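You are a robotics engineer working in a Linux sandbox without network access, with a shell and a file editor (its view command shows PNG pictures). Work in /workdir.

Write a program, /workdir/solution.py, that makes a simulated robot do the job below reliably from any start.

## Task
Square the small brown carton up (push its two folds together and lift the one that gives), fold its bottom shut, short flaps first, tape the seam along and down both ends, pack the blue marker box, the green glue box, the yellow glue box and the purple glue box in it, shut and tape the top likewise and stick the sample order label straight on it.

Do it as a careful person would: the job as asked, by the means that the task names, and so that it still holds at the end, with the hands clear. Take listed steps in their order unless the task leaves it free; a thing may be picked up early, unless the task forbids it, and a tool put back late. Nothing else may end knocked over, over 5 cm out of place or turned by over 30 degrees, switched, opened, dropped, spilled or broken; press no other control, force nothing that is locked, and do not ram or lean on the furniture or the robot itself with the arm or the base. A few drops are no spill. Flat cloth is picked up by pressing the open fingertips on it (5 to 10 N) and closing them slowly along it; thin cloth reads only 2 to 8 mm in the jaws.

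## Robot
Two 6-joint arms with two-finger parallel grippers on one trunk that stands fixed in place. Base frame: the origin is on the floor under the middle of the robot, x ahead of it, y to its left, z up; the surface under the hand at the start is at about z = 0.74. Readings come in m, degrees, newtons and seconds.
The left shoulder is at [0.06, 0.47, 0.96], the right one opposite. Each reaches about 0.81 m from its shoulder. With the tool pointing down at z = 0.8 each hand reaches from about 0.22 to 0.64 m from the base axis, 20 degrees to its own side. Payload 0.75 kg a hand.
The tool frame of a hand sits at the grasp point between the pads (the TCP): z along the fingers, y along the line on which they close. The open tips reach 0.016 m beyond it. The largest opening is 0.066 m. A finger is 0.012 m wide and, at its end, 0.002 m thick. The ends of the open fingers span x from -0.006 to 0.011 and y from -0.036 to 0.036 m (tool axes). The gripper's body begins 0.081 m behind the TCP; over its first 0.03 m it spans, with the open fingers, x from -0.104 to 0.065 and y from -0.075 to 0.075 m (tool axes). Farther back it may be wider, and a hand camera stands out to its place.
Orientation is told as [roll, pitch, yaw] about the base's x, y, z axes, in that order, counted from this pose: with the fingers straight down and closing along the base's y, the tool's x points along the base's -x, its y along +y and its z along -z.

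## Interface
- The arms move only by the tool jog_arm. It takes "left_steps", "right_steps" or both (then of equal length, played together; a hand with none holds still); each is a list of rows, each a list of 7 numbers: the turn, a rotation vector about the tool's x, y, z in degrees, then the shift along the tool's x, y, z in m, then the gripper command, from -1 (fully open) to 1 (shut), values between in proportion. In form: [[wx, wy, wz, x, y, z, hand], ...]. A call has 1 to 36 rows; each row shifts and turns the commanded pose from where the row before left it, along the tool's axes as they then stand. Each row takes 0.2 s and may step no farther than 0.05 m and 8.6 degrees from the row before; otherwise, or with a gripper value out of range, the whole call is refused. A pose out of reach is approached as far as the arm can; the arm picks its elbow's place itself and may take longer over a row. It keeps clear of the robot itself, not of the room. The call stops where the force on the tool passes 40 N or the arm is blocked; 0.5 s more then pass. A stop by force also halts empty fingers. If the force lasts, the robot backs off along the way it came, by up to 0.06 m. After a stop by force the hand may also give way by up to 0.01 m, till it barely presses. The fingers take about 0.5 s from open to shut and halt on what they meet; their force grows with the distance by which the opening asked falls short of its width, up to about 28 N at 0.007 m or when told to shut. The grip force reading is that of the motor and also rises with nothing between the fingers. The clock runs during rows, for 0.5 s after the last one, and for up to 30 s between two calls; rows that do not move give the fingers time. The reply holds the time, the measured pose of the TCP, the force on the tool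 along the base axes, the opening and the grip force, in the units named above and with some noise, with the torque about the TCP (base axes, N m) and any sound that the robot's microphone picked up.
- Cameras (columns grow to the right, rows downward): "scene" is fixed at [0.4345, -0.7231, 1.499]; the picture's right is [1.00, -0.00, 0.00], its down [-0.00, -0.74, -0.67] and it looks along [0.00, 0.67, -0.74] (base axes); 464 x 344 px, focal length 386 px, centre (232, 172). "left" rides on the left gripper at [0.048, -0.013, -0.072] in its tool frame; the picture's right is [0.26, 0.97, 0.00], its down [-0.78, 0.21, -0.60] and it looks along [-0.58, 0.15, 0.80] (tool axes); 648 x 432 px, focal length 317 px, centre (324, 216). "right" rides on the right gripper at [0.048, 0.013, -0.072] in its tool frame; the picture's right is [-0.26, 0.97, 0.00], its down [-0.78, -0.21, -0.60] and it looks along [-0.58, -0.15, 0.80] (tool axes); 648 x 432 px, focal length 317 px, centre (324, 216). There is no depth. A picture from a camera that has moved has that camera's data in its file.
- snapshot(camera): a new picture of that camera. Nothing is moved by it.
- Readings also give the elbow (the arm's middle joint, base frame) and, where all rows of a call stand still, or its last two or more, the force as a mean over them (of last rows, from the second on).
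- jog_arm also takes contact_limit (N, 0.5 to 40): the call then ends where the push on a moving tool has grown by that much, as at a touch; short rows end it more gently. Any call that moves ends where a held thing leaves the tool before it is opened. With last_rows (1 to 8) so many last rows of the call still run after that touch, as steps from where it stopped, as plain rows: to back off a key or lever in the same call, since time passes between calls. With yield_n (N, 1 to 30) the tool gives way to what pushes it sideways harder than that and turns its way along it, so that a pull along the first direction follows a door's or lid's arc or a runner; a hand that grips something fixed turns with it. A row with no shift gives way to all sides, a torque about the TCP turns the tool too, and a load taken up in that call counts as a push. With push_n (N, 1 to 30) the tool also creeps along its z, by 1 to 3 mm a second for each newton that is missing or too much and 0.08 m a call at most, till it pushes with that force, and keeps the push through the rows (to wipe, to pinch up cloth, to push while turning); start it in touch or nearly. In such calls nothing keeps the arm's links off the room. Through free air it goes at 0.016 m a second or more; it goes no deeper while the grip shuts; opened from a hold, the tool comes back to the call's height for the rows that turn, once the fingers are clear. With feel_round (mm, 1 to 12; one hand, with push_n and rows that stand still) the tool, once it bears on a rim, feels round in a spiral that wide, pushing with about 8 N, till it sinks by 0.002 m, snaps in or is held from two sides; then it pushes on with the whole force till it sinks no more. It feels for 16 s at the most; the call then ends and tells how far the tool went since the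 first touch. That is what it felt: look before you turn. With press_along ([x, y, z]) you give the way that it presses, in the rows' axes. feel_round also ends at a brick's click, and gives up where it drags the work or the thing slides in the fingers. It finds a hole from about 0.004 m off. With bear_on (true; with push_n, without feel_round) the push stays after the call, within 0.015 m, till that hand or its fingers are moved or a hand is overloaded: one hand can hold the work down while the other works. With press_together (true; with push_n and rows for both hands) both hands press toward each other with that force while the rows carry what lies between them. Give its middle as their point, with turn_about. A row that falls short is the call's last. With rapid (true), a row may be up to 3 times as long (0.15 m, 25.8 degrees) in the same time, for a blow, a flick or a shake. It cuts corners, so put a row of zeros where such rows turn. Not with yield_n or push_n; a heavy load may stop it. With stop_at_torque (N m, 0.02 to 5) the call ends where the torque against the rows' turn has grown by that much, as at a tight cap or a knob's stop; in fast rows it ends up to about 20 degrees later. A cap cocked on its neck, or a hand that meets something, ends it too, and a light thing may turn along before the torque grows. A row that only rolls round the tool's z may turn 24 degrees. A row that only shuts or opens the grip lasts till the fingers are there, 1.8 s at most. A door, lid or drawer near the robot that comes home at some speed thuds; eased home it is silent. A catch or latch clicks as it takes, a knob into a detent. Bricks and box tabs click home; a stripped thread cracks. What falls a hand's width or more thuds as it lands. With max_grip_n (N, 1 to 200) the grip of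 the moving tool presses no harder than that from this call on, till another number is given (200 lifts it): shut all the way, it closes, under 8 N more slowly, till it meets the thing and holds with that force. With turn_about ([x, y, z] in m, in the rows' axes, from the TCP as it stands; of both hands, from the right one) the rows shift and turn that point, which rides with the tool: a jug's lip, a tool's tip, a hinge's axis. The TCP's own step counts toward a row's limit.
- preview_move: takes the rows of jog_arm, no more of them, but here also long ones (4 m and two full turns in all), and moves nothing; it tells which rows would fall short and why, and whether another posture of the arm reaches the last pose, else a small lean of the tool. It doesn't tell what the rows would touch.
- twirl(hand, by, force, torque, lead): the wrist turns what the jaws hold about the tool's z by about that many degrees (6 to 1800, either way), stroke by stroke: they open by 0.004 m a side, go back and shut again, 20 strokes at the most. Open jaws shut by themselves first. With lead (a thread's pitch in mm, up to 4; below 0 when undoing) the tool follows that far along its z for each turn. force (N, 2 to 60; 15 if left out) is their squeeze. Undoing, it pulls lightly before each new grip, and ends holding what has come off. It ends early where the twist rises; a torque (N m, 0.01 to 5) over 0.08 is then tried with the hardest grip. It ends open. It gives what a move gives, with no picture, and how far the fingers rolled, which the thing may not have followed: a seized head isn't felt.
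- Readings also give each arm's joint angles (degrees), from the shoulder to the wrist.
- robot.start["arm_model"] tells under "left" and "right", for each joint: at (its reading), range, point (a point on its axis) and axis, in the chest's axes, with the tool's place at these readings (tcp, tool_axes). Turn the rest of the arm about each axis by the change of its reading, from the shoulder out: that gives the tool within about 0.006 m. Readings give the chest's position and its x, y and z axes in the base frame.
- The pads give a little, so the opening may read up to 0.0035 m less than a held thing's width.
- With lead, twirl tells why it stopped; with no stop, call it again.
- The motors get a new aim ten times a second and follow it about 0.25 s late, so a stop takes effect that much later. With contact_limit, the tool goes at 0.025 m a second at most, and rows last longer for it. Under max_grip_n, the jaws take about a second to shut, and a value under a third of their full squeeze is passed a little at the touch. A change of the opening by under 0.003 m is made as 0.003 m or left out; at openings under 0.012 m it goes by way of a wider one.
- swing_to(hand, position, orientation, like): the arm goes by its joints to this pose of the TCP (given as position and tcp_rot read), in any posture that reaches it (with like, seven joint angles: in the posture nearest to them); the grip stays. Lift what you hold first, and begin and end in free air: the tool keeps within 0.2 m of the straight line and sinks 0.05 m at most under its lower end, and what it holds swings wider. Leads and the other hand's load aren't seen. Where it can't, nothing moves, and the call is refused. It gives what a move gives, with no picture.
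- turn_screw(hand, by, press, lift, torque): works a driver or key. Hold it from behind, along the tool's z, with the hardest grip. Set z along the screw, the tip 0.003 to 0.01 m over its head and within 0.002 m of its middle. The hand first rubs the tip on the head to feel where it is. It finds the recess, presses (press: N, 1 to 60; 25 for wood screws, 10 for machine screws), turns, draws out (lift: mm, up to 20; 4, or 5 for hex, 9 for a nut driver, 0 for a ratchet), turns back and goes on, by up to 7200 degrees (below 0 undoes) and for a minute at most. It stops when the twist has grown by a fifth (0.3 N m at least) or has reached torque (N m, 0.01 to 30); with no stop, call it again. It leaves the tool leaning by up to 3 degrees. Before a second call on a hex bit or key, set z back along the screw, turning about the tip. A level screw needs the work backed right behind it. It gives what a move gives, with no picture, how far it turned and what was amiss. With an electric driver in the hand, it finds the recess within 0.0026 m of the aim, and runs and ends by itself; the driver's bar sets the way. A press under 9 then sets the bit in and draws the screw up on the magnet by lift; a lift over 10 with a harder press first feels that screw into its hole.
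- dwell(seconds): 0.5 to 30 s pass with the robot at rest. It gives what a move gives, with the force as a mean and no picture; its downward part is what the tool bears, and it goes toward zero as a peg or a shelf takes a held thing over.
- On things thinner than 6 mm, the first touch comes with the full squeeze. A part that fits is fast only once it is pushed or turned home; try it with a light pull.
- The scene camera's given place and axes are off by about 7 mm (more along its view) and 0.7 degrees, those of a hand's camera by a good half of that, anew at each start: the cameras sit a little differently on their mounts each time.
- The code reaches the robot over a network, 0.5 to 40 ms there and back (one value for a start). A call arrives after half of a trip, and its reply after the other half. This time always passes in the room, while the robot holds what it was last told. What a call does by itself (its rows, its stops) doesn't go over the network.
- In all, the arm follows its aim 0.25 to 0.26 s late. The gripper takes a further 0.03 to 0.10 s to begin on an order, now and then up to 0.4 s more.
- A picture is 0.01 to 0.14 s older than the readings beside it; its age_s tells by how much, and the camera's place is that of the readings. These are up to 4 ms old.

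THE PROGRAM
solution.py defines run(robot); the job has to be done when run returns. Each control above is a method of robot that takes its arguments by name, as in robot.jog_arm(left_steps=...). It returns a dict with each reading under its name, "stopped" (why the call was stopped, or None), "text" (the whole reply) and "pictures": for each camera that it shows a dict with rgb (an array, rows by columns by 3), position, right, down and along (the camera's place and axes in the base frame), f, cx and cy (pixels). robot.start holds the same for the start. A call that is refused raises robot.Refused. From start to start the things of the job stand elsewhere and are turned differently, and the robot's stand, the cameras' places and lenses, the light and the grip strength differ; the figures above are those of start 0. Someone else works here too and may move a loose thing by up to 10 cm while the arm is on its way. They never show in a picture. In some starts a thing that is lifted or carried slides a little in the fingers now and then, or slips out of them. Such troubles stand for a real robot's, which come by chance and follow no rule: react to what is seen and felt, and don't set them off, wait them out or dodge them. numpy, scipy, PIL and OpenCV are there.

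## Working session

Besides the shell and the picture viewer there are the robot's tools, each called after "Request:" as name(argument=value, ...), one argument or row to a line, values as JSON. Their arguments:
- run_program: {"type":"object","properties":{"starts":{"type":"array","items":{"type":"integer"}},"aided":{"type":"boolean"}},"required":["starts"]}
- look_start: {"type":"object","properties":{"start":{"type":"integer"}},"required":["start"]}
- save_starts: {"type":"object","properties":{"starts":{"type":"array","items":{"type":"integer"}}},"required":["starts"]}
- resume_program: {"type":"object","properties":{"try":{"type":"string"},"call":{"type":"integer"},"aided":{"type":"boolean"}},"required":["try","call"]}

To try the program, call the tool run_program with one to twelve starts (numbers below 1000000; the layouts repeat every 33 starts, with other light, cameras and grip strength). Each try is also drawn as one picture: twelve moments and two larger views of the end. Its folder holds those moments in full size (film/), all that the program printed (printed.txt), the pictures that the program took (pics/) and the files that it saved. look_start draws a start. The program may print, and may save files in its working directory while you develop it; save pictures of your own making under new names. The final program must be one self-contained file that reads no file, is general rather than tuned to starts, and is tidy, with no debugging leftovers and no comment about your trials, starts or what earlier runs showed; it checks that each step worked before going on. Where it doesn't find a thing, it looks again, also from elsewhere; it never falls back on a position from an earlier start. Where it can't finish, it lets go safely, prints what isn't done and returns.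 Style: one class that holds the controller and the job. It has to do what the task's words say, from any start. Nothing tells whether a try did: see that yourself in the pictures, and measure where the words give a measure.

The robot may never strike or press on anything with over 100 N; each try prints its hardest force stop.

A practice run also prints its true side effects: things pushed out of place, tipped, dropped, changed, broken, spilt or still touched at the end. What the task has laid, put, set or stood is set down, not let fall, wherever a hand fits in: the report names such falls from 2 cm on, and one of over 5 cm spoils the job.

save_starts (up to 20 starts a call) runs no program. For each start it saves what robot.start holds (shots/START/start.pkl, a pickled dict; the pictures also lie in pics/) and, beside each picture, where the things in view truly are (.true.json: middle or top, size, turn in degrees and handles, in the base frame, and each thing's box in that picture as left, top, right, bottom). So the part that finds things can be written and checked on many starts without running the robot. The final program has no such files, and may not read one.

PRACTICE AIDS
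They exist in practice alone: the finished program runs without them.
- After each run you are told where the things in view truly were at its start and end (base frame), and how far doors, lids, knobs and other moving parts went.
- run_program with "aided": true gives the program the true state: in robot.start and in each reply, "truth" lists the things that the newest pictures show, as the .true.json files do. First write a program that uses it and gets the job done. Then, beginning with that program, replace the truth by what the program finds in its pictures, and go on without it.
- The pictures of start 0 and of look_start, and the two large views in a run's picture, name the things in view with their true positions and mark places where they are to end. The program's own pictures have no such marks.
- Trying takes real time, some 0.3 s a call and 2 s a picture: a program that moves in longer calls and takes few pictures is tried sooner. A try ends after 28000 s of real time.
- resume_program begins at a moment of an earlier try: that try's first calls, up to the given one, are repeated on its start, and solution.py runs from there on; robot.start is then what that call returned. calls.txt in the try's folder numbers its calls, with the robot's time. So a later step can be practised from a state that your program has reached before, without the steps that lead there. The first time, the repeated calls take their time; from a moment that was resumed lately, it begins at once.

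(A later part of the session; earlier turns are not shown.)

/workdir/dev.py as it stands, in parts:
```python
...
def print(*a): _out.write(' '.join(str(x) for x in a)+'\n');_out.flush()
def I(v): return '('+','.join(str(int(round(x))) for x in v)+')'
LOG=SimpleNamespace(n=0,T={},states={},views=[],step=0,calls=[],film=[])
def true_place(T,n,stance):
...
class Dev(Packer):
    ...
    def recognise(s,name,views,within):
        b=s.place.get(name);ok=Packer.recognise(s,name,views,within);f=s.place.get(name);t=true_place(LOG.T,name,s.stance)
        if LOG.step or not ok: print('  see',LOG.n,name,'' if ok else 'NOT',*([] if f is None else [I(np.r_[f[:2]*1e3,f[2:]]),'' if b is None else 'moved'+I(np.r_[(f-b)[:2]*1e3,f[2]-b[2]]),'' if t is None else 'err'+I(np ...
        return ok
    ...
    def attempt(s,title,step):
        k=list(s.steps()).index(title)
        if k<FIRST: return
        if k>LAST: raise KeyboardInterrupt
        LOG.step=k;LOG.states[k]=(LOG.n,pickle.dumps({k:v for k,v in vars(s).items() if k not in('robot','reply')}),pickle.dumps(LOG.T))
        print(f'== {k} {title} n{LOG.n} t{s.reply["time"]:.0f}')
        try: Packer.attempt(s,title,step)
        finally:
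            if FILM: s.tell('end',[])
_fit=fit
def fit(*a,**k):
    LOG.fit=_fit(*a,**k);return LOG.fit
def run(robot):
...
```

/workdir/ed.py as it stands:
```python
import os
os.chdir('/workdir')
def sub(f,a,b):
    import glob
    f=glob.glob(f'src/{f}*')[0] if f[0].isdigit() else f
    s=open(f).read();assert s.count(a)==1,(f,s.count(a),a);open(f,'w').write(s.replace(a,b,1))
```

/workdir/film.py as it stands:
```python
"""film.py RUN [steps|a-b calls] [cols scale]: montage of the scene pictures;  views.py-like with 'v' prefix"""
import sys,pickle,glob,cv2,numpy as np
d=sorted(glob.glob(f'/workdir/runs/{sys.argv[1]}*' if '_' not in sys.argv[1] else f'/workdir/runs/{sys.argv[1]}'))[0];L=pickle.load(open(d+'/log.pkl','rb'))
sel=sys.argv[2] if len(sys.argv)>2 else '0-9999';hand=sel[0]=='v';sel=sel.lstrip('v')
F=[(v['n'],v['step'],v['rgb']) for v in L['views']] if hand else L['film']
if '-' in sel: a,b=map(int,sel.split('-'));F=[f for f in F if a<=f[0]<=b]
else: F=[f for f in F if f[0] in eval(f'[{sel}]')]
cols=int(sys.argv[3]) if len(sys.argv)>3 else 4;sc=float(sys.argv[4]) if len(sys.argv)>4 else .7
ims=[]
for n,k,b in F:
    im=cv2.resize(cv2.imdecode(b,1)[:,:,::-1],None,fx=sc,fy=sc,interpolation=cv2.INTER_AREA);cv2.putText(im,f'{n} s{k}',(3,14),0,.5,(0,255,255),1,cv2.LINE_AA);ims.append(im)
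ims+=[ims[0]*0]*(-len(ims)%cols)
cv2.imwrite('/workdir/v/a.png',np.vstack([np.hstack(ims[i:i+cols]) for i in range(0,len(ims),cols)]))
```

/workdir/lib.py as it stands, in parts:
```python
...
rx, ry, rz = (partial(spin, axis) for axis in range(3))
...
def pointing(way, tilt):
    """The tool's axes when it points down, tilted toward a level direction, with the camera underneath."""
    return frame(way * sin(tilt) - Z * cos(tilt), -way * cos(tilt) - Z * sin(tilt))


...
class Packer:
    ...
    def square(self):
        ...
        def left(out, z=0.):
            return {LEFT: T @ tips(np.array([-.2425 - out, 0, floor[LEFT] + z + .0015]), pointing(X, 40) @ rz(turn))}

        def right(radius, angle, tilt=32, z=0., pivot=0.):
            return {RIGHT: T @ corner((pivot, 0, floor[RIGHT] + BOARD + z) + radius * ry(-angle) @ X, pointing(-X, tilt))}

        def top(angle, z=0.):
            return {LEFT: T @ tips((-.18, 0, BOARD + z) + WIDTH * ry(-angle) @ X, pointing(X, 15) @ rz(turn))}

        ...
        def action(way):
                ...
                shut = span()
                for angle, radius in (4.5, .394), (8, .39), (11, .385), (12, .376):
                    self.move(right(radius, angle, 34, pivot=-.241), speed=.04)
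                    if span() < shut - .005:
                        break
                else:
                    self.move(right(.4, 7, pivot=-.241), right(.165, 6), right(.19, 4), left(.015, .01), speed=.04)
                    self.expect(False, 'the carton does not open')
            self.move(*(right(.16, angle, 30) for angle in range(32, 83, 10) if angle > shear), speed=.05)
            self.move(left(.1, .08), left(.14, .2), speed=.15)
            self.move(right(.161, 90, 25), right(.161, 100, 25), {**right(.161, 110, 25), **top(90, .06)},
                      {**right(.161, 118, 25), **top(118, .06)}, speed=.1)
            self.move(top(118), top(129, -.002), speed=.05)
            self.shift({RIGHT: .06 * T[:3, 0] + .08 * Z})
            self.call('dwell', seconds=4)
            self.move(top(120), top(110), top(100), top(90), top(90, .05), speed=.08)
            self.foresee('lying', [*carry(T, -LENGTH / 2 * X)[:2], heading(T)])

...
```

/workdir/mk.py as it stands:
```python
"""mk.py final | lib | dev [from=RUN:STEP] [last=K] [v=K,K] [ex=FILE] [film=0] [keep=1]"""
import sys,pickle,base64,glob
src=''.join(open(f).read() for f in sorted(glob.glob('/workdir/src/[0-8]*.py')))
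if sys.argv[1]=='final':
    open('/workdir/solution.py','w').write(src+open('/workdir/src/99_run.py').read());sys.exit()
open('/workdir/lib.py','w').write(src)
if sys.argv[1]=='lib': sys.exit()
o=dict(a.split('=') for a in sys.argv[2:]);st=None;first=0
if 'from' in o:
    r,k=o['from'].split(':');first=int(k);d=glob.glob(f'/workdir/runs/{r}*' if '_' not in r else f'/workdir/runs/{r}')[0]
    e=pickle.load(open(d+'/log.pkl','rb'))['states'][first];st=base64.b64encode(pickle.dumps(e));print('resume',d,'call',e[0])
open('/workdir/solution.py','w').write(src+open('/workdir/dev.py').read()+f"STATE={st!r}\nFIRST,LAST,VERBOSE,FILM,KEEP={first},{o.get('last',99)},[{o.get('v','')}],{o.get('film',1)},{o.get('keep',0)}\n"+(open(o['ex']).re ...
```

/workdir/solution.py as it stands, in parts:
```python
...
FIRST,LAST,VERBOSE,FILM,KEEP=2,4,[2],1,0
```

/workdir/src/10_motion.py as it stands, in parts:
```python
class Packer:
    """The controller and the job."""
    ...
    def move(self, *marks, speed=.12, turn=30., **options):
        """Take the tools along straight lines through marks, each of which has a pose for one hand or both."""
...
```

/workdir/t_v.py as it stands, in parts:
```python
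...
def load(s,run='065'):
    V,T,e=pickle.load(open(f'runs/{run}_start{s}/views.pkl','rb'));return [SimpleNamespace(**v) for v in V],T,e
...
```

Request:
resume_program(
  try="066_start26",
  call=86,
  aided=true,
)

```text
start 26: the program ran to its end; ended at 188 s after 49 calls; force stops 0; side effects: none; picture: runs/068_start26/film.png
truly, at the start (base frame, m): small brown carton middle [0.478, -0.049, 0.742], turned -84.0 degrees; blue marker box middle [0.68, 0.209, 0.76], turned -24.0 degrees; small brown carton inside top [0.433, -0.054, 0.828], turned -84.0 degrees; green glue box middle [0.718, 0.331, 0.761], turned 36.0 degrees; yellow glue box middle [0.544, 0.165, 0.754], turned -94.0 degrees; purple glue box middle [0.562, 0.355, 0.754], turned -4.0 degrees; sample order label middle [0.636, -0.388, 0.815], turned -79.0 degrees; small brown carton left bottom flap middle [0.385, -0.024, 0.749], turned to 0.0 degrees (shut 90.0, open 0.0); small brown carton front bottom flap middle [0.385, -0.059, 0.742], turned to 0.0 degrees (shut 90.0, open 0.0); small brown carton back bottom flap middle [0.402, -0.228, 0.752], turned to 0.0 degrees (shut 90.0, open 0.0); small brown carton left wall middle [0.474, -0.015, 0.749], turned to 2.0 degrees (shut 90.0, open 0.0); small brown carton back wall middle [0.496, -0.218, 0.752], turned to 178.0 degrees (shut 90.0, open 0.0); small brown carton left top flap middle [0.564, -0.005, 0.749], turned to 0.0 degrees (shut 90.0, open 0.0); small brown carton front top flap middle [0.571, -0.04, 0.742], turned to 0.0 degrees (shut 90.0, open 0.0); small brown carton back top flap middle [0.589, -0.209, 0.752], turned to 0.0 degrees (shut 90.0, open 0.0)
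truly, at the end (base frame, m): small brown carton middle [0.467, 0.188, 0.742], turned -89.0 degrees; blue marker box middle [0.68, 0.209, 0.76], turned -24.0 degrees; small brown carton inside top [0.422, 0.188, 0.828], turned -89.0 degrees; green glue box middle [0.718, 0.331, 0.761], turned 36.0 degrees; yellow glue box middle [0.382, 0.457, 0.754], turned 90.0 degrees; purple glue box middle [0.562, 0.355, 0.754], turned -4.0 degrees; sample order label middle [0.636, -0.388, 0.815], turned -79.0 degrees; small brown carton left wall middle [0.466, 0.245, 0.801], turned to 41.0 degrees (shut 90.0, open 0.0); small brown carton left top flap middle [0.556, 0.246, 0.801], turned to 0.0 degrees (shut 90.0, open 0.0); small brown carton back wall middle [0.468, 0.06, 0.857], turned to 139.0 degrees (shut 90.0, open 0.0); small brown carton left bottom flap middle [0.376, 0.244, 0.801], turned to 0.0 degrees (shut 90.0, open 0.0); small brown carton back top flap middle [0.562, 0.061, 0.857], turned to 0.0 degrees (shut 90.0, open 0.0); small brown carton back bottom flap middle [0.374, 0.059, 0.857], turned to 0.4 degrees (shut 90.0, open 0.0); small brown carton front bottom flap middle [0.373, 0.187, 0.743], turned to 1.1 degrees (shut 90.0, open 0.0); small brown carton right wall middle [0.469, 0.003, 0.798], turned to 41.0 degrees (shut 90.0, open 0.0); label feeder middle [0.661, -0.383, 0.777], turned -79.0 degrees
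truly, parts that move: small brown carton left bottom flap turns from 90 (shut) to 0 (open) degrees: 0 at the start, 0 to 0 on the way, 0 at the end; small brown carton front bottom flap turns from 90 (shut) to 0 (open) degrees: 0 at the start, 0 to 1.1 on the way, 1.1 at the end; small brown carton back bottom flap turns from 90 (shut) to 0 (open) degrees: 0 at the start, 0 to 0.4 on the way, 0.4 at the end; small brown carton left wall turns from 90 (shut) to 0 (open) degrees: 2 at the start, 2 to 80.3 on the way, 41 at the end; small brown carton back wall turns from 90 (shut) to 0 (open) degrees: 178 at the start, 99.7 to 178 on the way, 139 at the end; small brown carton left top flap turns from 90 (shut) to 0 (open) degrees: 0 at the start, 0 to 0 on the way, 0 at the end; small brown carton front top flap turns from 90 (shut) to 0 (open) degrees: 0 at the start, 0 to 0.1 on the way, 0.1 at the end; small brown carton back top flap turns from 90 (shut) to 0 (open) degrees: 0 at the start, 0 to 0 on the way, 0 at the end
```

```bash
cd /workdir && cat $(ls -d runs/0*|tail -1)/out.txt
```

```text
== 2 square the carton up n86 t118
  do action [90] [1, 0]
  see 90 carton  (466,-72,-88,2,0,0,0,0) moved(0,0,1) err(0,1,1) 0.92 229
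[92]  L(463,160,762) e(1,0,0) F(-4,2,3) g0| R(470,-307,768) e(0,0,-1) F(-5,-1,2) g66| B(464,12,742) y-89 t0 
[94]  L(463,159,753) e(1,-1,4) F(-8,5,11) g0| R(471,-307,759) e(1,0,5) F(-13,-6,15) g66| B(464,12,742) y-89 t0 
[96]  L(461,162,757) e(-1,2,-4) F(4,-3,-4) g0| R(470,-308,765) e(-1,-1,-3) F(4,1,-3) g66| B(464,12,742) y-89 t0 
[98]  L(461,150,754) e(-1,-1,1) F(-3,2,2) g0| R(473,-298,759) e(3,-3,0) F(-4,-4,6) g66| B(464,12,742) y-89 t0 
[103]  L(464,147,753) e(2,2,0) F(-5,6,6) g0| R(475,-286,759) e(5,-9,1) F(-5,-9,5) g66| B(467,13,742) y-90 t0 
[105]  R(472,-284,779) e(2,-11,-5) F(4,-7,-3) g66| B(469,15,744) y-90 t1 LW5 
[107]  R(473,-277,803) e(4,-12,-4) F(-2,-10,-3) g66| B(470,15,742) y-90 t0 LW16 
[109]  R(474,-270,824) e(5,-12,-3) F(0,-10,-2) g66| B(470,15,742) y-90 t0 LW24 
[111]  R(474,-145,926) e(7,-3,14) F(-2,-7,10) g66| B(470,14,743) y-90 t0 LW80 
[113]  L(459,287,951) e(-1,1,-2) F(1,-2,-4) g0| B(470,15,742) y-90 t0 LW80 
[115]  L(461,157,966) e(-1,0,-3) F(6,-4,0) g0| R(466,-43,898) e(0,0,1) F(-6,-5,0) g66| B(467,153,742) y-89 t0 LW67 
[117]  L(461,184,887) e(0,-1,-2) F(6,-3,-2) g0| B(467,188,742) y-89 t0 LW41 
[119]  R(466,-103,974) e(-1,0,-3) F(7,4,0) g66| B(467,188,742) y-89 t0 LW41 
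[122]  L(463,77,981) e(-1,0,2) F(-2,2,-4) g0| B(467,188,742) y-89 t0 LW41 
  see 126 carton NOT (465,13,-89,90,0,0,0,0) moved(0,0,0) err(-3,-111,0) 0.15 33
  see 130 carton NOT (465,13,-89,90,0,0,0,0) moved(0,0,0) err(-3,-111,0) 0.21 103
  see 134 carton NOT (465,13,-89,90,0,0,0,0) moved(0,0,0) err(-3,-111,0) 0.18 142
[135] end B(467,188,742) y-89 t0 LW41 
Traceback (most recent call last):
  File "solution.py", line 1538, in run
    try: job(c)
         ~~~^^^
  File "solution.py", line 1543, in job
    def job(c): c.work()
                ~~~~~~^^
  File "solution.py", line 1460, in work
    self.attempt(title, step)
    ~~~~~~~~~~~~^^^^^^^^^^^^^
  File "solution.py", line 1528, in attempt
    try: Packer.attempt(s,title,step)
         ~~~~~~~~~~~~~~^^^^^^^^^^^^^^
  File "solution.py", line 1456, in attempt
    step()
    ~~~~^^
  File "solution.py", line 1163, in square
    self.watch('carton')
    ~~~~~~~~~~^^^^^^^^^^
  File "solution.py", line 922, in watch
    raise Trouble(f'the {name} is not to be seen')
<run_path>.Trouble: the carton is not to be seen

time 187.9 calls 135
```

```bash
cd /workdir && python3 - <<'E'
from ed import *
sub('50','pointing(X, 40) @ rz(turn))}','pointing(X, 45) @ rz(turn))}')
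sub('50','''            self.move(*(right(.16, angle, 30) for angle in range(32, 83, 10) if angle > shear), speed=.05)
            self.move(left(.1, .08), left(.14, .2), speed=.15)
            self.move(right(.161, 90, 25), right(.161, 100, 25), {**right(.161, 110, 25), **top(90, .06)},
                      {**right(.161, 118, 25), **top(118, .06)}, speed=.1)
''','''            self.move(*(right(.16, angle, 30) for angle in range(35, 96, 10) if angle > shear), speed=.05)
            self.move(right(.157, 97, 28), speed=.03)
            self.move({**left(.03, .01), **right(.157, 99, 28)}, {**left(.1, .08), **right(.159, 105, 25)}, left(.14, .2), speed=.1)
            self.move({**right(.161, 111, 25), **top(100, .06)}, {**right(.163, 118, 25), **top(118, .06)}, speed=.1)
''')
E
python3 mk.py lib && OMP_NUM_THREADS=1 python3 dry.py 26 && python3 mk.py dev from=066:2 last=5 v=2
```

```text
26 [  0.49  -0.13 -84.  ]->[  0.45  -0.06 -91.  ] y(0.38,0.46,-90) g(0.36,0.46,-90) b(0.36,0.44,-90) ok 10s
resume /workdir/runs/066_start26 call 86
```

Request:
resume_program(
  try="066_start26",
  call=86,
  aided=true,
)

```text
start 26: the program ran to its end; ended at 258 s after 87 calls; force stops 0; side effects: none; picture: runs/069_start26/film.png
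truly, at the start (base frame, m): small brown carton middle [0.478, -0.049, 0.742], turned -84.0 degrees; blue marker box middle [0.68, 0.209, 0.76], turned -24.0 degrees; small brown carton inside top [0.433, -0.054, 0.828], turned -84.0 degrees; green glue box middle [0.718, 0.331, 0.761], turned 36.0 degrees; yellow glue box middle [0.544, 0.165, 0.754], turned -94.0 degrees; purple glue box middle [0.562, 0.355, 0.754], turned -4.0 degrees; sample order label middle [0.636, -0.388, 0.815], turned -79.0 degrees; small brown carton left bottom flap middle [0.385, -0.024, 0.749], turned to 0.0 degrees (shut 90.0, open 0.0); small brown carton front bottom flap middle [0.385, -0.059, 0.742], turned to 0.0 degrees (shut 90.0, open 0.0); small brown carton back bottom flap middle [0.402, -0.228, 0.752], turned to 0.0 degrees (shut 90.0, open 0.0); small brown carton left wall middle [0.474, -0.015, 0.749], turned to 2.0 degrees (shut 90.0, open 0.0); small brown carton back wall middle [0.496, -0.218, 0.752], turned to 178.0 degrees (shut 90.0, open 0.0); small brown carton left top flap middle [0.564, -0.005, 0.749], turned to 0.0 degrees (shut 90.0, open 0.0); small brown carton front top flap middle [0.571, -0.04, 0.742], turned to 0.0 degrees (shut 90.0, open 0.0); small brown carton back top flap middle [0.589, -0.209, 0.752], turned to 0.0 degrees (shut 90.0, open 0.0)
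truly, at the end (base frame, m): small brown carton middle [0.349, -0.069, 0.876], turned -24.0 degrees; blue marker box middle [0.68, 0.209, 0.76], turned -24.0 degrees; green glue box middle [0.718, 0.331, 0.761], turned 36.0 degrees; yellow glue box middle [0.382, 0.457, 0.754], turned 90.0 degrees; purple glue box middle [0.562, 0.355, 0.754], turned -4.0 degrees; sample order label middle [0.636, -0.388, 0.815], turned -79.0 degrees; small brown carton front bottom flap middle [0.363, -0.038, 0.954], turned to 51.9 degrees (shut 90.0, open 0.0); small brown carton back bottom flap middle [0.413, 0.056, 0.954], turned to 51.8 degrees (shut 90.0, open 0.0); small brown carton left bottom flap middle [0.314, 0.041, 0.912], turned to 104.8 degrees (shut 90.0, open 0.0); small brown carton left wall middle [0.277, 0.06, 0.876], turned to 87.7 degrees (shut 90.0, open 0.0); small brown carton right bottom flap middle [0.461, -0.023, 0.912], turned to 105.0 degrees (shut 90.0, open 0.0); small brown carton back wall middle [0.427, 0.087, 0.876], turned to 92.3 degrees (shut 90.0, open 0.0); small brown carton right wall middle [0.499, -0.041, 0.876], turned to 87.7 degrees (shut 90.0, open 0.0); small brown carton front top flap middle [0.35, -0.067, 0.783], turned to 2.1 degrees (shut 90.0, open 0.0); small brown carton left top flap middle [0.277, 0.059, 0.787], turned to 0.8 degrees (shut 90.0, open 0.0); small brown carton back top flap middle [0.426, 0.087, 0.783], turned to 0.5 degrees (shut 90.0, open 0.0)
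truly, parts that move: small brown carton left bottom flap turns from 90 (shut) to 0 (open) degrees: 0 at the start, 0 to 172 on the way, 104.8 at the end; small brown carton front bottom flap turns from 90 (shut) to 0 (open) degrees: 0 at the start, 0 to 90.7 on the way, 51.9 at the end; small brown carton back bottom flap turns from 90 (shut) to 0 (open) degrees: 0 at the start, 0 to 90.6 on the way, 51.8 at the end; small brown carton left wall turns from 90 (shut) to 0 (open) degrees: 2 at the start, 2 to 132.2 on the way, 87.7 at the end; small brown carton back wall turns from 90 (shut) to 0 (open) degrees: 178 at the start, 47.8 to 178 on the way, 92.3 at the end; small brown carton left top flap turns from 90 (shut) to 0 (open) degrees: 0 at the start, 0 to 2.3 on the way, 0.8 at the end; small brown carton front top flap turns from 90 (shut) to 0 (open) degrees: 0 at the start, 0 to 3.2 on the way, 2.1 at the end; small brown carton back top flap turns from 90 (shut) to 0 (open) degrees: 0 at the start, -0.5 to 0.9 on the way, 0.5 at the end
```

```bash
cd /workdir && cat $(ls -d runs/0*|tail -1)/out.txt | tail -n +8
```

```text
[103]  L(465,148,753) e(2,3,0) F(-3,7,6) g0| R(474,-285,759) e(4,-8,1) F(-4,-7,4) g66| B(465,14,742) y-90 t0 
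[105]  R(472,-283,779) e(2,-11,-5) F(5,-6,-3) g66| B(465,16,747) y-90 t2 
[107]  R(473,-278,803) e(3,-13,-5) F(-1,-9,-3) g66| B(466,16,745) y-90 t2 LW12 
[109]  R(473,-269,824) e(4,-11,-3) F(-2,-9,-2) g66| B(466,16,742) y-90 t0 LW24 
[111]  R(473,-105,929) e(6,1,16) F(-2,-4,10) g66| B(466,16,743) y-90 t1 LW94 
[113]  R(475,-103,929) e(8,-3,19) F(-5,-10,14) g66| B(466,16,743) y-90 t1 LW94 
[115]  L(460,287,951) e(0,0,-2) F(0,0,-3) g0| R(471,-73,926) e(4,4,17) F(-2,-2,10) g66| B(465,16,743) y-90 t1 LW104 
[117]  L(462,157,966) e(0,0,-3) F(6,-5,1) g0| R(467,-43,901) e(1,-1,2) F(-6,-5,0) g66| B(464,18,742) y-90 t0 LW116 
[119]  L(462,186,889) e(1,1,0) F(7,-3,0) g0| B(465,8,742) y-90 t0 LW132 
[121]  R(467,-103,976) e(0,0,-3) F(5,4,-1) g66| B(465,8,742) y-90 t0 LW132 
[124]  L(463,78,985) e(0,0,6) F(-4,3,-2) g0| B(465,7,742) y-90 t0 LW85 
  see 128 carton  (466,1,-91,85,0,0,1,0) moved(2,-12,-2) err(1,1,-1) 0.96 296
[129] end B(465,7,742) y-90 t0 LW85 
== 3 stand it on its top n129 t171
  do action [32, 0.37, 0] [0, 0]
  see 133 carton  (469,2,-90,85,0,-2,0,0) moved(2,1,0) err(4,2,0) 0.88 377
  see 144 carton  (371,-1,-89,90,-1,2,4,-1) moved(1,-1,1) err(-1,1,1) 0.22 77
[145] end B(285,-1,871) y-90 t88 LW88 
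== 4 fold the short bottom flaps n145 t201
  do action [0, 18] [0, 0]
STOP 149 stopped in row 6 (right hand): the held thing left the tool; the commanded pose is now the measured one
  see 161 carton  (387,11,-24,88,0,100,3,100) moved(2,1,1) err(0,3,0) 0.93 297
[162] end B(349,-70,876) y-24 t90 LB115 LW88 RB115 
== 5 fold the long bottom flaps n162 t235
  do action [48] [0, 0]
  see 172 carton  (387,12,-25,89,55,100,53,100) moved(-1,1,-1) err(-1,3,-1) 0.97 343
[173] end B(349,-69,876) y-24 t90 BB52 FB52 LB105 LW88 RB105 
time 257.4 calls 173
```

```bash
cd /workdir && sed -i 's/        LOG.step=k;LOG.states/        LOG.step=k;LOG.states/; s/^        if k>LAST: raise KeyboardInterrupt$//' dev.py && python3 - <<'E'
from ed import *
sub('dev.py',"""        print(f'== {k} {title}""","""        if k>LAST: raise KeyboardInterrupt
        print(f'== {k} {title}""")
sub('dev.py',"""    LOG.fit=_fit(*a,**k);return LOG.fit""","""    f=_fit(*a,**k);LOG.fits.append(f);return f""")
sub('dev.py',"ok=Packer.recognise(s,name,views,within);","LOG.fits=[];ok=Packer.recognise(s,name,views,within);")
sub('dev.py',"'%.2f %d'%(LOG.fit.share,LOG.fit.count))","*['%.2f %d'%(x.share,x.count) for x in LOG.fits])")
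sub('dev.py',"calls=[],film=[])","calls=[],film=[],fits=[])")
E
cat > o.sh <<'E'
cd /workdir; tail -n +${1:-1} $(ls -d runs/[0-9]*|tail -1)/out.txt | grep -v '^ *[~^]*$' | cut -c1-${2:-190}
E
chmod +x o.sh; python3 mk.py dev from=069:5 last=8 v=6
```

```text
resume /workdir/runs/069_start26 call 162
```

Request:
resume_program(
  try="069_start26",
  call=162,
  aided=true,
)

```text
start 26: the program ran to its end; ended at 357 s after 71 calls; force stops 1, the hardest at 40 N; side effects: sample gun is still touched; picture: runs/070_start26/film.png
truly, at the start (base frame, m): small brown carton middle [0.478, -0.049, 0.742], turned -84.0 degrees; blue marker box middle [0.68, 0.209, 0.76], turned -24.0 degrees; small brown carton inside top [0.433, -0.054, 0.828], turned -84.0 degrees; green glue box middle [0.718, 0.331, 0.761], turned 36.0 degrees; yellow glue box middle [0.544, 0.165, 0.754], turned -94.0 degrees; purple glue box middle [0.562, 0.355, 0.754], turned -4.0 degrees; sample order label middle [0.636, -0.388, 0.815], turned -79.0 degrees; small brown carton left bottom flap middle [0.385, -0.024, 0.749], turned to 0.0 degrees (shut 90.0, open 0.0); small brown carton front bottom flap middle [0.385, -0.059, 0.742], turned to 0.0 degrees (shut 90.0, open 0.0); small brown carton back bottom flap middle [0.402, -0.228, 0.752], turned to 0.0 degrees (shut 90.0, open 0.0); small brown carton left wall middle [0.474, -0.015, 0.749], turned to 2.0 degrees (shut 90.0, open 0.0); small brown carton back wall middle [0.496, -0.218, 0.752], turned to 178.0 degrees (shut 90.0, open 0.0); small brown carton left top flap middle [0.564, -0.005, 0.749], turned to 0.0 degrees (shut 90.0, open 0.0); small brown carton front top flap middle [0.571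, -0.04, 0.742], turned to 0.0 degrees (shut 90.0, open 0.0); small brown carton back top flap middle [0.589, -0.209, 0.752], turned to 0.0 degrees (shut 90.0, open 0.0)
truly, at the end (base frame, m): small brown carton middle [0.337, 0.116, 0.876], turned -82.0 degrees; blue marker box middle [0.68, 0.209, 0.76], turned -24.0 degrees; small brown carton inside top [0.423, 0.128, 0.921], turned -82.0 degrees; green glue box middle [0.718, 0.331, 0.761], turned 36.0 degrees; yellow glue box middle [0.382, 0.457, 0.754], turned 90.0 degrees; purple glue box middle [0.562, 0.355, 0.754], turned -4.0 degrees; sample order label middle [0.636, -0.388, 0.815], turned -79.0 degrees; blue tape gun middle [0.542, -0.531, 0.774], turned 2.0 degrees; label feeder middle [0.661, -0.383, 0.777], turned -79.0 degrees; small brown carton left bottom flap middle [0.411, 0.206, 0.912], turned to 104.5 degrees (shut 90.0, open 0.0); small brown carton left wall middle [0.406, 0.247, 0.876], turned to 89.2 degrees (shut 90.0, open 0.0); small brown carton back bottom flap middle [0.475, 0.133, 0.953], turned to 53.6 degrees (shut 90.0, open 0.0); small brown carton front bottom flap middle [0.302, 0.111, 0.952], turned to -55.1 degrees (shut 90.0, open 0.0); small brown carton left top flap middle [0.406, 0.247, 0.787], turned to 0.8 degrees (shut 90.0, open 0.0); small brown carton back wall middle [0.509, 0.138, 0.876], turned to 90.8 degrees (shut 90.0, open 0.0); small brown carton right bottom flap middle [0.435, 0.047, 0.912], turned to 104.6 degrees (shut 90.0, open 0.0)
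truly, parts that move: small brown carton left bottom flap turns from 90 (shut) to 0 (open) degrees: 0 at the start, 0 to 172 on the way, 104.5 at the end; small brown carton front bottom flap turns from 90 (shut) to 0 (open) degrees: 0 at the start, -87.9 to 90.7 on the way, -55.1 at the end; small brown carton back bottom flap turns from 90 (shut) to 0 (open) degrees: 0 at the start, 0 to 90.6 on the way, 53.6 at the end; small brown carton left wall turns from 90 (shut) to 0 (open) degrees: 2 at the start, 2 to 132.2 on the way, 89.2 at the end; small brown carton back wall turns from 90 (shut) to 0 (open) degrees: 178 at the start, 47.8 to 178 on the way, 90.8 at the end; small brown carton left top flap turns from 90 (shut) to 0 (open) degrees: 0 at the start, 0 to 2.3 on the way, 0.8 at the end; small brown carton front top flap turns from 90 (shut) to 0 (open) degrees: 0 at the start, 0 to 2.1 on the way, 1.7 at the end; small brown carton back top flap turns from 90 (shut) to 0 (open) degrees: 0 at the start, -3.7 to 1.6 on the way, -1.4 at the end
```

```bash
/workdir/o.sh
```

```text
== 5 fold the long bottom flaps n162 t235
  do action [48] [0, 0]
  see 172 carton  (387,12,-25,89,54,100,52,100) moved(0,1,-1) err(-1,3,-1) 0.98 363
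[173] end B(349,-69,876) y-24 t90 BB52 FB52 LB105 LW88 RB105 
== 6 tape the bottom n173 t257
  do take_gun [] [0]
  see 176 gun  (535,-528,2) moved(-1,3,-1) err(1,4,0) 0.78 231
[178]  R(479,-546,804) e(-2,1,-2) F(0,-1,2) g50| B(349,-69,876) y-24 t90 BB52 LB105 LW88 
[181]  R(481,-547,764) e(1,0,-2) F(-2,0,3) g50| B(349,-69,876) y-24 t90 BB52 LB105 LW88 
[185]  R(480,-547,853) e(-1,0,-3) F(0,0,-8) g22| B(349,-69,876) y-24 t90 BB52 LB105 LW88 
  do stroke [] [0, 0]
[188]  L(325,39,958) e(-1,-2,10) F(0,-1,10) g65| B(350,-68,876) y-24 t90 BB80 FB79 LB105 LW88 RB105 
[193]  R(521,-47,1072) e(-2,1,-2) F(-7,-7,-7) g22| B(348,-66,877) y-24 t90 BB91 FB91 LB105 LW88 RB105 
[196]  R(512,-41,1065) e(2,1,-9) F(9,8,-1) g22| B(348,-66,877) y-24 t90 BB91 FB91 LB105 LW88 RB105 
    198 heard: rip
[199]  R(492,-31,1126) e(-5,5,-3) F(-1,-9,-8) g22| B(348,-66,877) y-24 t90 BB91 FB90 LB105 LW88 RB105 
[201]  R(480,-26,1128) e(5,0,-14) F(9,8,2) g22| B(348,-66,877) y-24 t90 BB91 FB90 LB105 LW88 RB105 
[203]  R(473,-26,1118) e(12,-6,-21) F(11,5,-1) g22| B(348,-66,877) y-24 t90 BB91 FB90 LB105 LW88 RB105 
[205]  R(447,-16,1119) e(25,-16,-20) F(17,4,0) g23| B(344,-68,877) y-24 t89 BB91 FB89 LB105 LW88 RB105 
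[207]  L(309,47,965) e(-3,-1,1) F(1,-5,2) g66| B(322,-54,877) y-25 t87 BB73 FB70 LB105 LW88 RB105 
[209]  L(458,67,963) e(3,4,5) F(1,3,5) g66| B(337,95,876) y-70 t90 BB72 FB54 LB105 LW88 RB105 
[211]  L(457,65,946) e(2,2,6) F(2,3,20) g65| B(335,93,877) y-70 t90 BB91 FB53 LB105 LW88 RB105 
    212 heard: snap
[213]  R(195,107,1110) e(5,0,-4) F(3,3,5) g25| B(337,113,876) y-81 t90 BB91 BT-4 FB-73 LB104 RB105 
[215]  R(151,126,1084) e(1,-1,6) F(0,10,3) g24| B(339,114,876) y-81 t90 BB91 FB-88 LB104 RB105 
[217]  R(166,122,1078) e(16,-5,8) F(-1,8,3) g23| B(339,114,876) y-81 t90 BB91 FB-88 LB104 RB105 
[219]  R(161,124,1024) e(16,-5,2) F(0,1,-1) g22| B(340,114,876) y-81 t90 BB91 FB-55 LB104 RB105 
[221]  R(142,132,1032) e(2,0,-10) F(0,1,-5) g22| B(340,114,876) y-81 t90 BB91 FB-55 LB104 RB105 
[223]  R(112,79,1142) e(-1,2,-8) F(0,1,-6) g22| B(340,114,876) y-81 t90 BB91 FB-55 LB104 RB105 
[225]  L(453,62,994) e(-2,-1,-4) F(1,-1,-4) g66| B(337,116,876) y-82 t90 BB54 FB-55 LB104 LW89 RB105 
  do return_gun [] [0]
[230]  R(478,-548,775) e(-3,-1,-3) F(-3,0,-1) g22| B(337,116,876) y-82 t90 BB54 FB-55 LB104 LW89 RB105 
STOP 231 stopped in row 4 (right hand): the force on the tool passed its limit at 40 N (the readings are from after the
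[232]  R(478,-549,770) e(0,0,0) F(-3,2,14) g22| B(337,116,876) y-82 t90 BB54 FB-55 LB104 LW89 RB105 
[233] end B(337,116,876) y-82 t90 BB54 FB-55 LB104 LW89 RB105 
line 1521, in perform
    return Packer.perform(s,told,variants,hands,touching)
  File "solution.py", line 787, in perform
    return action(*variant)
  File "solution.py", line 1520, in told
    return action(*v)
  File "solution.py", line 1329, in return_gun
    self.move({RIGHT: shifted(low, -.001 * Z)}, speed=.03)
  File "solution.py", line 1512, in move
    try: Packer.move(s,*marks,**o)
  File "solution.py", line 686, in move
    self.play(paths, **options)
  File "solution.py", line 662, in play
    raise Trouble(stopped)
<run_path>.Trouble: stopped in row 4 (right hand): the force on the tool passed its limit at 40 N (the readings are from after the stop); the commanded pose is now the measured one
time 357.4 calls 233
```

```bash
cd /workdir && cat ex/c7.py ex/d1.py 2>/dev/null | head -60; ls ex | tr '\n' ' '; python3 film.py 070 193-211 3 1.0
```

```text
def job(c):
    o,u,v=upright(c);o[2]=.9285;H=inverse(gun(c));at,tell=taper(c,o,u,v,H)
    S=lambda z:corner(o+.06*v+.04*u+z*Z,tool(-v,40))
    c.move({LEFT:[shifted(c.target(LEFT),.04*Z),shifted(c.target(LEFT),.05*Z+.12*v),S(.05)]})
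    c.move({LEFT:S(-.008)},speed=.04);c.tell('hold')
    c.move({RIGHT:[at(-.06,.004,60),at(-.118,.004,50)]},speed=.05);tell('edge',hands=[RIGHT])
    c.move({RIGHT:[at(-.130,.002,46),at(-.134,-.01,42)]},speed=.03);tell('corner',hands=[RIGHT])
    c.move({RIGHT:[at(-.128,-.02,38),at(-.126,-.055,35)]},speed=.03);tell('down',hands=[RIGHT])
    for s in(.15,.17,.19,.22):
        c.move({RIGHT:at(-s,-.055,40+(s-.15)*300)},speed=.04);tell(f'off {s}',hands=[RIGHT])
    c.move({LEFT:S(.08),RIGHT:[at(-.22,.06,60),at(-.05,.06,60,-.25)]});c.snap('scene')
    c.sweep({LEFT:[lookq(c,LEFT,o-.22*u+.1*v+.16*Z,o-.1*u)]});c.snap(LEFT)
    c.sweep({LEFT:[lookq(c,LEFT,o+.2*u+.22*v+.12*Z,o+.1*u)]});c.snap(LEFT)
def job(c):
    o,u,v=upright(c);o[2]=.9285;H=inverse(gun(c));at,tell=taper(c,o,u,v,H)
    c.move({LEFT:shifted(c.target(LEFT),-.007*Z)},speed=.04)
    c.move({RIGHT:at(.145,-.05,86)},speed=.05);c.settle([RIGHT]);tell('pre')
    c.move({RIGHT:at(.119,-.05,86)},speed=.03);tell('press')
    c.move({RIGHT:[at(.119,-.02,84),at(.121,.0,79)]},speed=.03);tell('up')
    c.move({RIGHT:[at(.124,.012,75),at(.118,.018,72)]},speed=.03);tell('corner')
    c.move({RIGHT:[at(.10,.012,70),at(.07,.004,68),at(.02,.004,70)]},speed=.04);tell('top')
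    S=lambda z:corner(o+.06*v+.04*u+z*Z,tool(-v,40))
    c.move({LEFT:[shifted(c.target(LEFT),.045*Z),shifted(c.target(LEFT),.055*Z+.12*v),S(.05)]})
    c.move({LEFT:S(-.008)},speed=.04);c.tell('hold')
    c.move({RIGHT:[at(-.06,.004,60),at(-.118,.004,50)]},speed=.05);tell('edge',hands=[RIGHT])
    c.move({RIGHT:[at(-.130,.002,46),at(-.130,-.006,42)]},speed=.03);tell('corner',hands=[RIGHT])
    c.move({RIGHT:[at(-.119,-.012,38),at(-.119,-.05,35)]},speed=.03);tell('down',hands=[RIGHT])
    c.move({RIGHT:at(-.21,-.05,55)},speed=.04);tell(f'off',hands=[RIGHT])
    c.move({LEFT:S(.08),RIGHT:[at(-.2,.0,55,-.06),at(-.17,.04,55,-.14),at(.0,.05,60,-.2)]});c.snap('scene')
    G=pose([.534,-.532,.769],rz(2))
    c.gop({RIGHT:[shifted(G@pose(R=rx(15))@H,[-.05,.02,.22]),shifted(G@H,.08*Z)]});c.move({RIGHT:shifted(G@H,.012*Z)});c.move({RIGHT:shifted(G@H,-.001*Z)},speed=.03);c.tell('put',[RIGHT])
    c.load[RIGHT]=(0,np.zeros(3));c.grip({RIGHT:.05});c.move({RIGHT:shifted(G@H,.1*Z)})
    c.gop({RIGHT:down((.4,-.4,1.05),0)})
    c.sweep({LEFT:[lookq(c,LEFT,o-.22*u+.1*v+.16*Z,o-.1*u)]});c.snap(LEFT)
    c.gop({LEFT:down((.36,.3,1.05),0)})
    c.sweep({RIGHT:[lookq(c,RIGHT,o+.22*u-.2*v+.12*Z,o+.1*u)]});c.snap(RIGHT)
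    c.gop({RIGHT:down((.36,-.3,1.05),0)});c.snap('scene')
_.py a1.py a10.py a11.py a12.py a2.py a3.py a4.py a5.py a6.py a7.py a8.py a9.py b1.py b2.py c1.py c2.py c3.py c4.py c5.py c6.py c7.py c8.py c9.py cal.py d1.py d2.py d3.py d4.py d5.py d6.py d7.py d8.py e1.py e2.py e3.py g1.py g2.py g3.py g4.py gc.py h.py q1.py s1.py 
```

View /workdir/v/a.png

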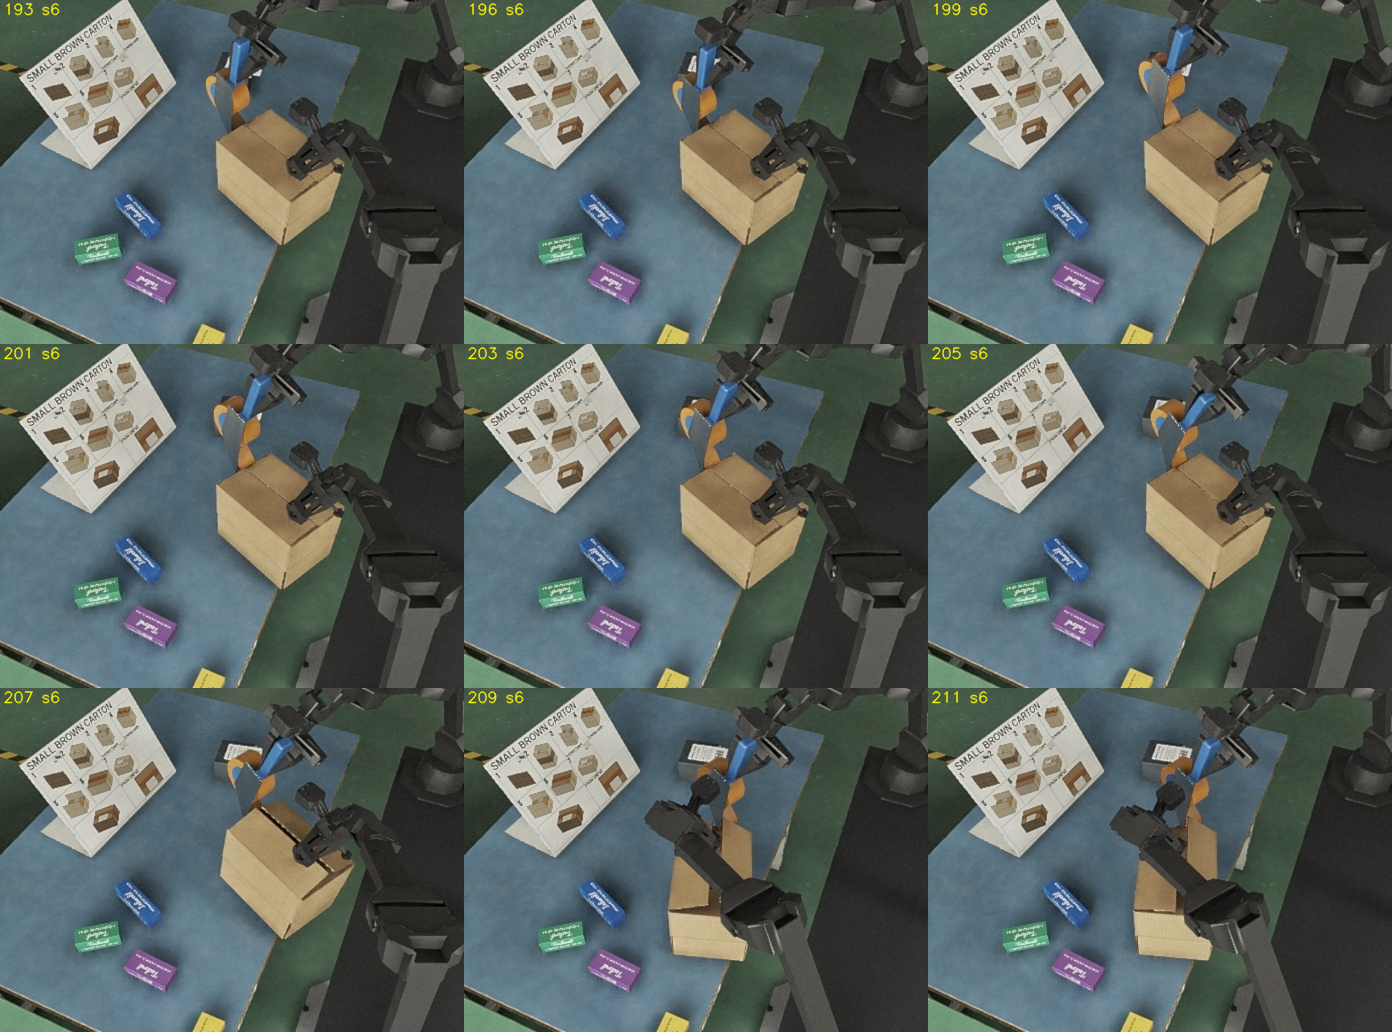

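```bash
cd /workdir && grep -n -A14 "^def gun(\|^def taper" ex/h.py | head -50; python3 - <<'E'
import pickle,lib
L=pickle.load(open('runs/070_start26/log.pkl','rb'))
for k,t in L['T'].items():
    if 'gun' in k or 'tape' in k: print(k,t)
E
cat runs/047*/out.txt | head -30 | cut -c1-200
```

```text
76:def gun(c,snap=True):
77-    """gun pose in the right tool frame, from the truth"""
78-    if snap: c.snap(RIGHT)
79-    if DRY(c): gun.txt='';return inverse(ggrasp(56))
80-    t=c.T['blue tape gun'];T=c.tool(RIGHT);y=T[:3,1]*gun.sy
81-    d=np.array(t['centre'])-t['handles'][0];x=unit(d-y*(d@y));G=pose(t['centre'],np.c_[x,y,np.cross(x,y)])
82-    tw=np.degrees(np.arcsin(d@y/norm(d))-np.arcsin(.017/norm(d)))
83-    G=G@pose(R=rz(tw));H=inverse(T)@G
84-    gun.txt=f"phi {atan(H[2,0],-H[0,0]):.0f} tw {tw:.0f} tcp in gun {I(inverse(H)[:3,3]*1e3)} roller {I(carry(G,ROLLER)*1e3)} tq {c.reply['right_wrist_torque']}"
85-    return H
86-gun.sy=1
87-def long2(o,v,a,tilt=35,r=.066,hs=((LEFT,1),(RIGHT,-1))):
88-    return {h:corner(o+s*v*(.0865-r*sin(a)+.002*cos(a))+Z*(r*cos(a)+.002*sin(a)+.002),tool(-s*v,tilt)) for h,s in hs}
89-def ggrasp(phi=48,x=-.055,z=-.003): return pose([x,-.017,z],frame(X*sin(phi)-Z*cos(phi),X*cos(phi)+Z*sin(phi)))
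90-def gpose(p,t,e):
--
96:def taper(c,o,u,v,H):
97-    def at(s,z,e,w=0): return gpose(o+u*s+Z*z+v*w,-u,e)@H
98-    def tell(t,*cams,hands=HANDS):
99-        c.snap('scene',*cams);c.tell(t,hands);G=c.tool(RIGHT)@gun(c,False);r=carry(G,ROLLER)-o;print('     ',I(np.array([r@u,r@v,r[2]])*1e3),gun.txt[:14],*[t for t in c.reply.get('truth',[]) if 'tape' in t['name'] and 'gun' not in t['name']])
100-    return at,tell
101-CAM={LEFT:pose([.048,-.013,-.072],np.array([[.26,.97,0],[-.78,.21,-.6],[-.58,.15,.8]]).T),RIGHT:pose([.048,.013,-.072],np.array([[-.26,.97,0],[-.78,-.21,-.6],[-.58,-.15,.8]]).T)}
102-def lookq(c,h,eye,at):
103-    best=None
104-    for r in range(0,360,15):
105-        R=frame(np.array(at)-eye,Z)@rz(r);T=pose(eye,R)@inverse(pose(CAM[h][:3,3],frame(CAM[h][:3,2],CAM[h][:3,0])))
106-        for q in postures(h,T,3):
107-            k=np.abs(q-c.goal[h]).sum()
108-            if best is None or k<best[0]: best=k,q
109-    return best[1]
110-def tclamp(p,a,rho,over,half,g0=30,sg=1):
blue tape gun {'name': 'blue tape gun', 'centre': [0.542, -0.531, 0.774], 'size': [0.307, 0.125, 0.058], 'yaw': 2.0, 'tilt': 1, 'foot_top_z': [0.742, 0.807], 'handles': [[0.449, -0.551, 0.776]]}
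[122] pre L(309,26,946) e(-1,-4,17) F(-5,2,23) g66| R(528,-74,1075) e(1,0,0) F(-8,-6,-9) g22| BB90 FB90 LB105 LW88 RB99 
      (146,-1,-50) phi 125 tw 1 t
[124] press L(309,26,946) e(-1,-4,17) F(-6,2,22) g66| R(513,-68,1068) e(9,-5,-8) F(12,5,-1) g22| BB90 FB90 LB105 LW88 RB99 
      (137,-4,-60) phi 124 tw 2 t
[126] up L(309,26,946) e(-1,-4,17) F(-4,2,22) g66| R(493,-57,1118) e(10,-3,-9) F(4,-1,-7) g22| BB90 FB90 LB105 LW88 RB99 
      (136,-4,-9) phi 125 tw 1 t
[128] corner L(309,26,946) e(-1,-4,17) F(-4,2,20) g66| R(462,-40,1137) e(3,3,-6) F(7,8,3) g22| BB90 FB90 LB105 LW88 RB99 
      (122,0,11) phi 124 tw 1 t
129 ['heard: rip, rip']
[130] top L(309,26,946) e(-1,-4,17) F(-5,3,21) g66| R(367,2,1136) e(3,-1,8) F(3,3,0) g22| BB90 FB91 LB105 LW88 RB99 
      (29,4,11) phi 124 tw 1 t
[132] hold L(446,45,945) e(0,-2,16) F(1,0,20) g66| R(365,3,1136) e(1,-1,8) F(2,2,-2) g22| BB90 BT-3 FB91 LB105 LW88 RB99 
133 ['heard: rip, rip, rip, rip']
[134] edge R(185,91,1111) e(3,0,6) F(2,-9,-4) g22| BB90 BT-3 FB91 LB105 LW88 RB99 
      (-108,3,12) phi 125 tw 1 t
[136] corner R(152,105,1089) e(2,-1,10) F(0,-2,4) g22| BB90 BT-3 FB91 LB105 LW88 RB99 
      (-114,1,12) phi 125 tw 2 t
137 ['heard: rip']
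[138] down R(147,109,1050) e(3,1,31) F(-3,2,16) g23| BB90 BT-3 FB91 LB105 LW88 RB99 
      (-91,7,10) phi 125 tw 6 t
139 ['heard: rip, snap']
[140] off R(114,124,1057) e(2,0,-1) F(2,-11,-9) g22| BB90 BT-4 FB91 LB105 LW88 RB99 
      (-214,-6,-57) phi 126 tw -3 
[146] put R(482,-549,770) e(1,1,3) F(-10,2,13) g22| BB90 FB91 LB105 LW88 RB99 
```

```bash
cd /workdir && ls runs/047*/pics | grep -v json | tr '\n' ' '; ls runs/039*/pics | grep -v json | tr '\n' ' '; python3 - <<'E'
import glob,cv2,numpy as np
f=sorted(glob.glob('/workdir/runs/047*/pics/*right.png'))[:1]+sorted(glob.glob('/workdir/runs/070*/pics/*right.png'))[1:2]
print(f)
cv2.imwrite('/workdir/v/a.png',np.hstack([cv2.imread(x) for x in f]))
E
```

```text
148_right.png 149_scene.png 150_right.png 153_scene.png 155_scene.png 157_scene.png 159_scene.png 161_scene.png 166_scene.png 168_scene.png 170_scene.png 172_scene.png 174_scene.png 185_left.png 188_right.png 190_scene.png 094_scene.png 095_scene.png 098_scene.png 101_scene.png 107_scene.png 112_scene.png 120_scene.png 121_left.png 122_right.png 128_right.png 132_right.png 135_scene.png 136_right.png 140_scene.png 141_right.png 143_scene.png 144_left.png 145_right.png ['/workdir/runs/047_start26/pics/148_right.png', '/workdir/runs/070_start26/pics/207_right.png']
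```

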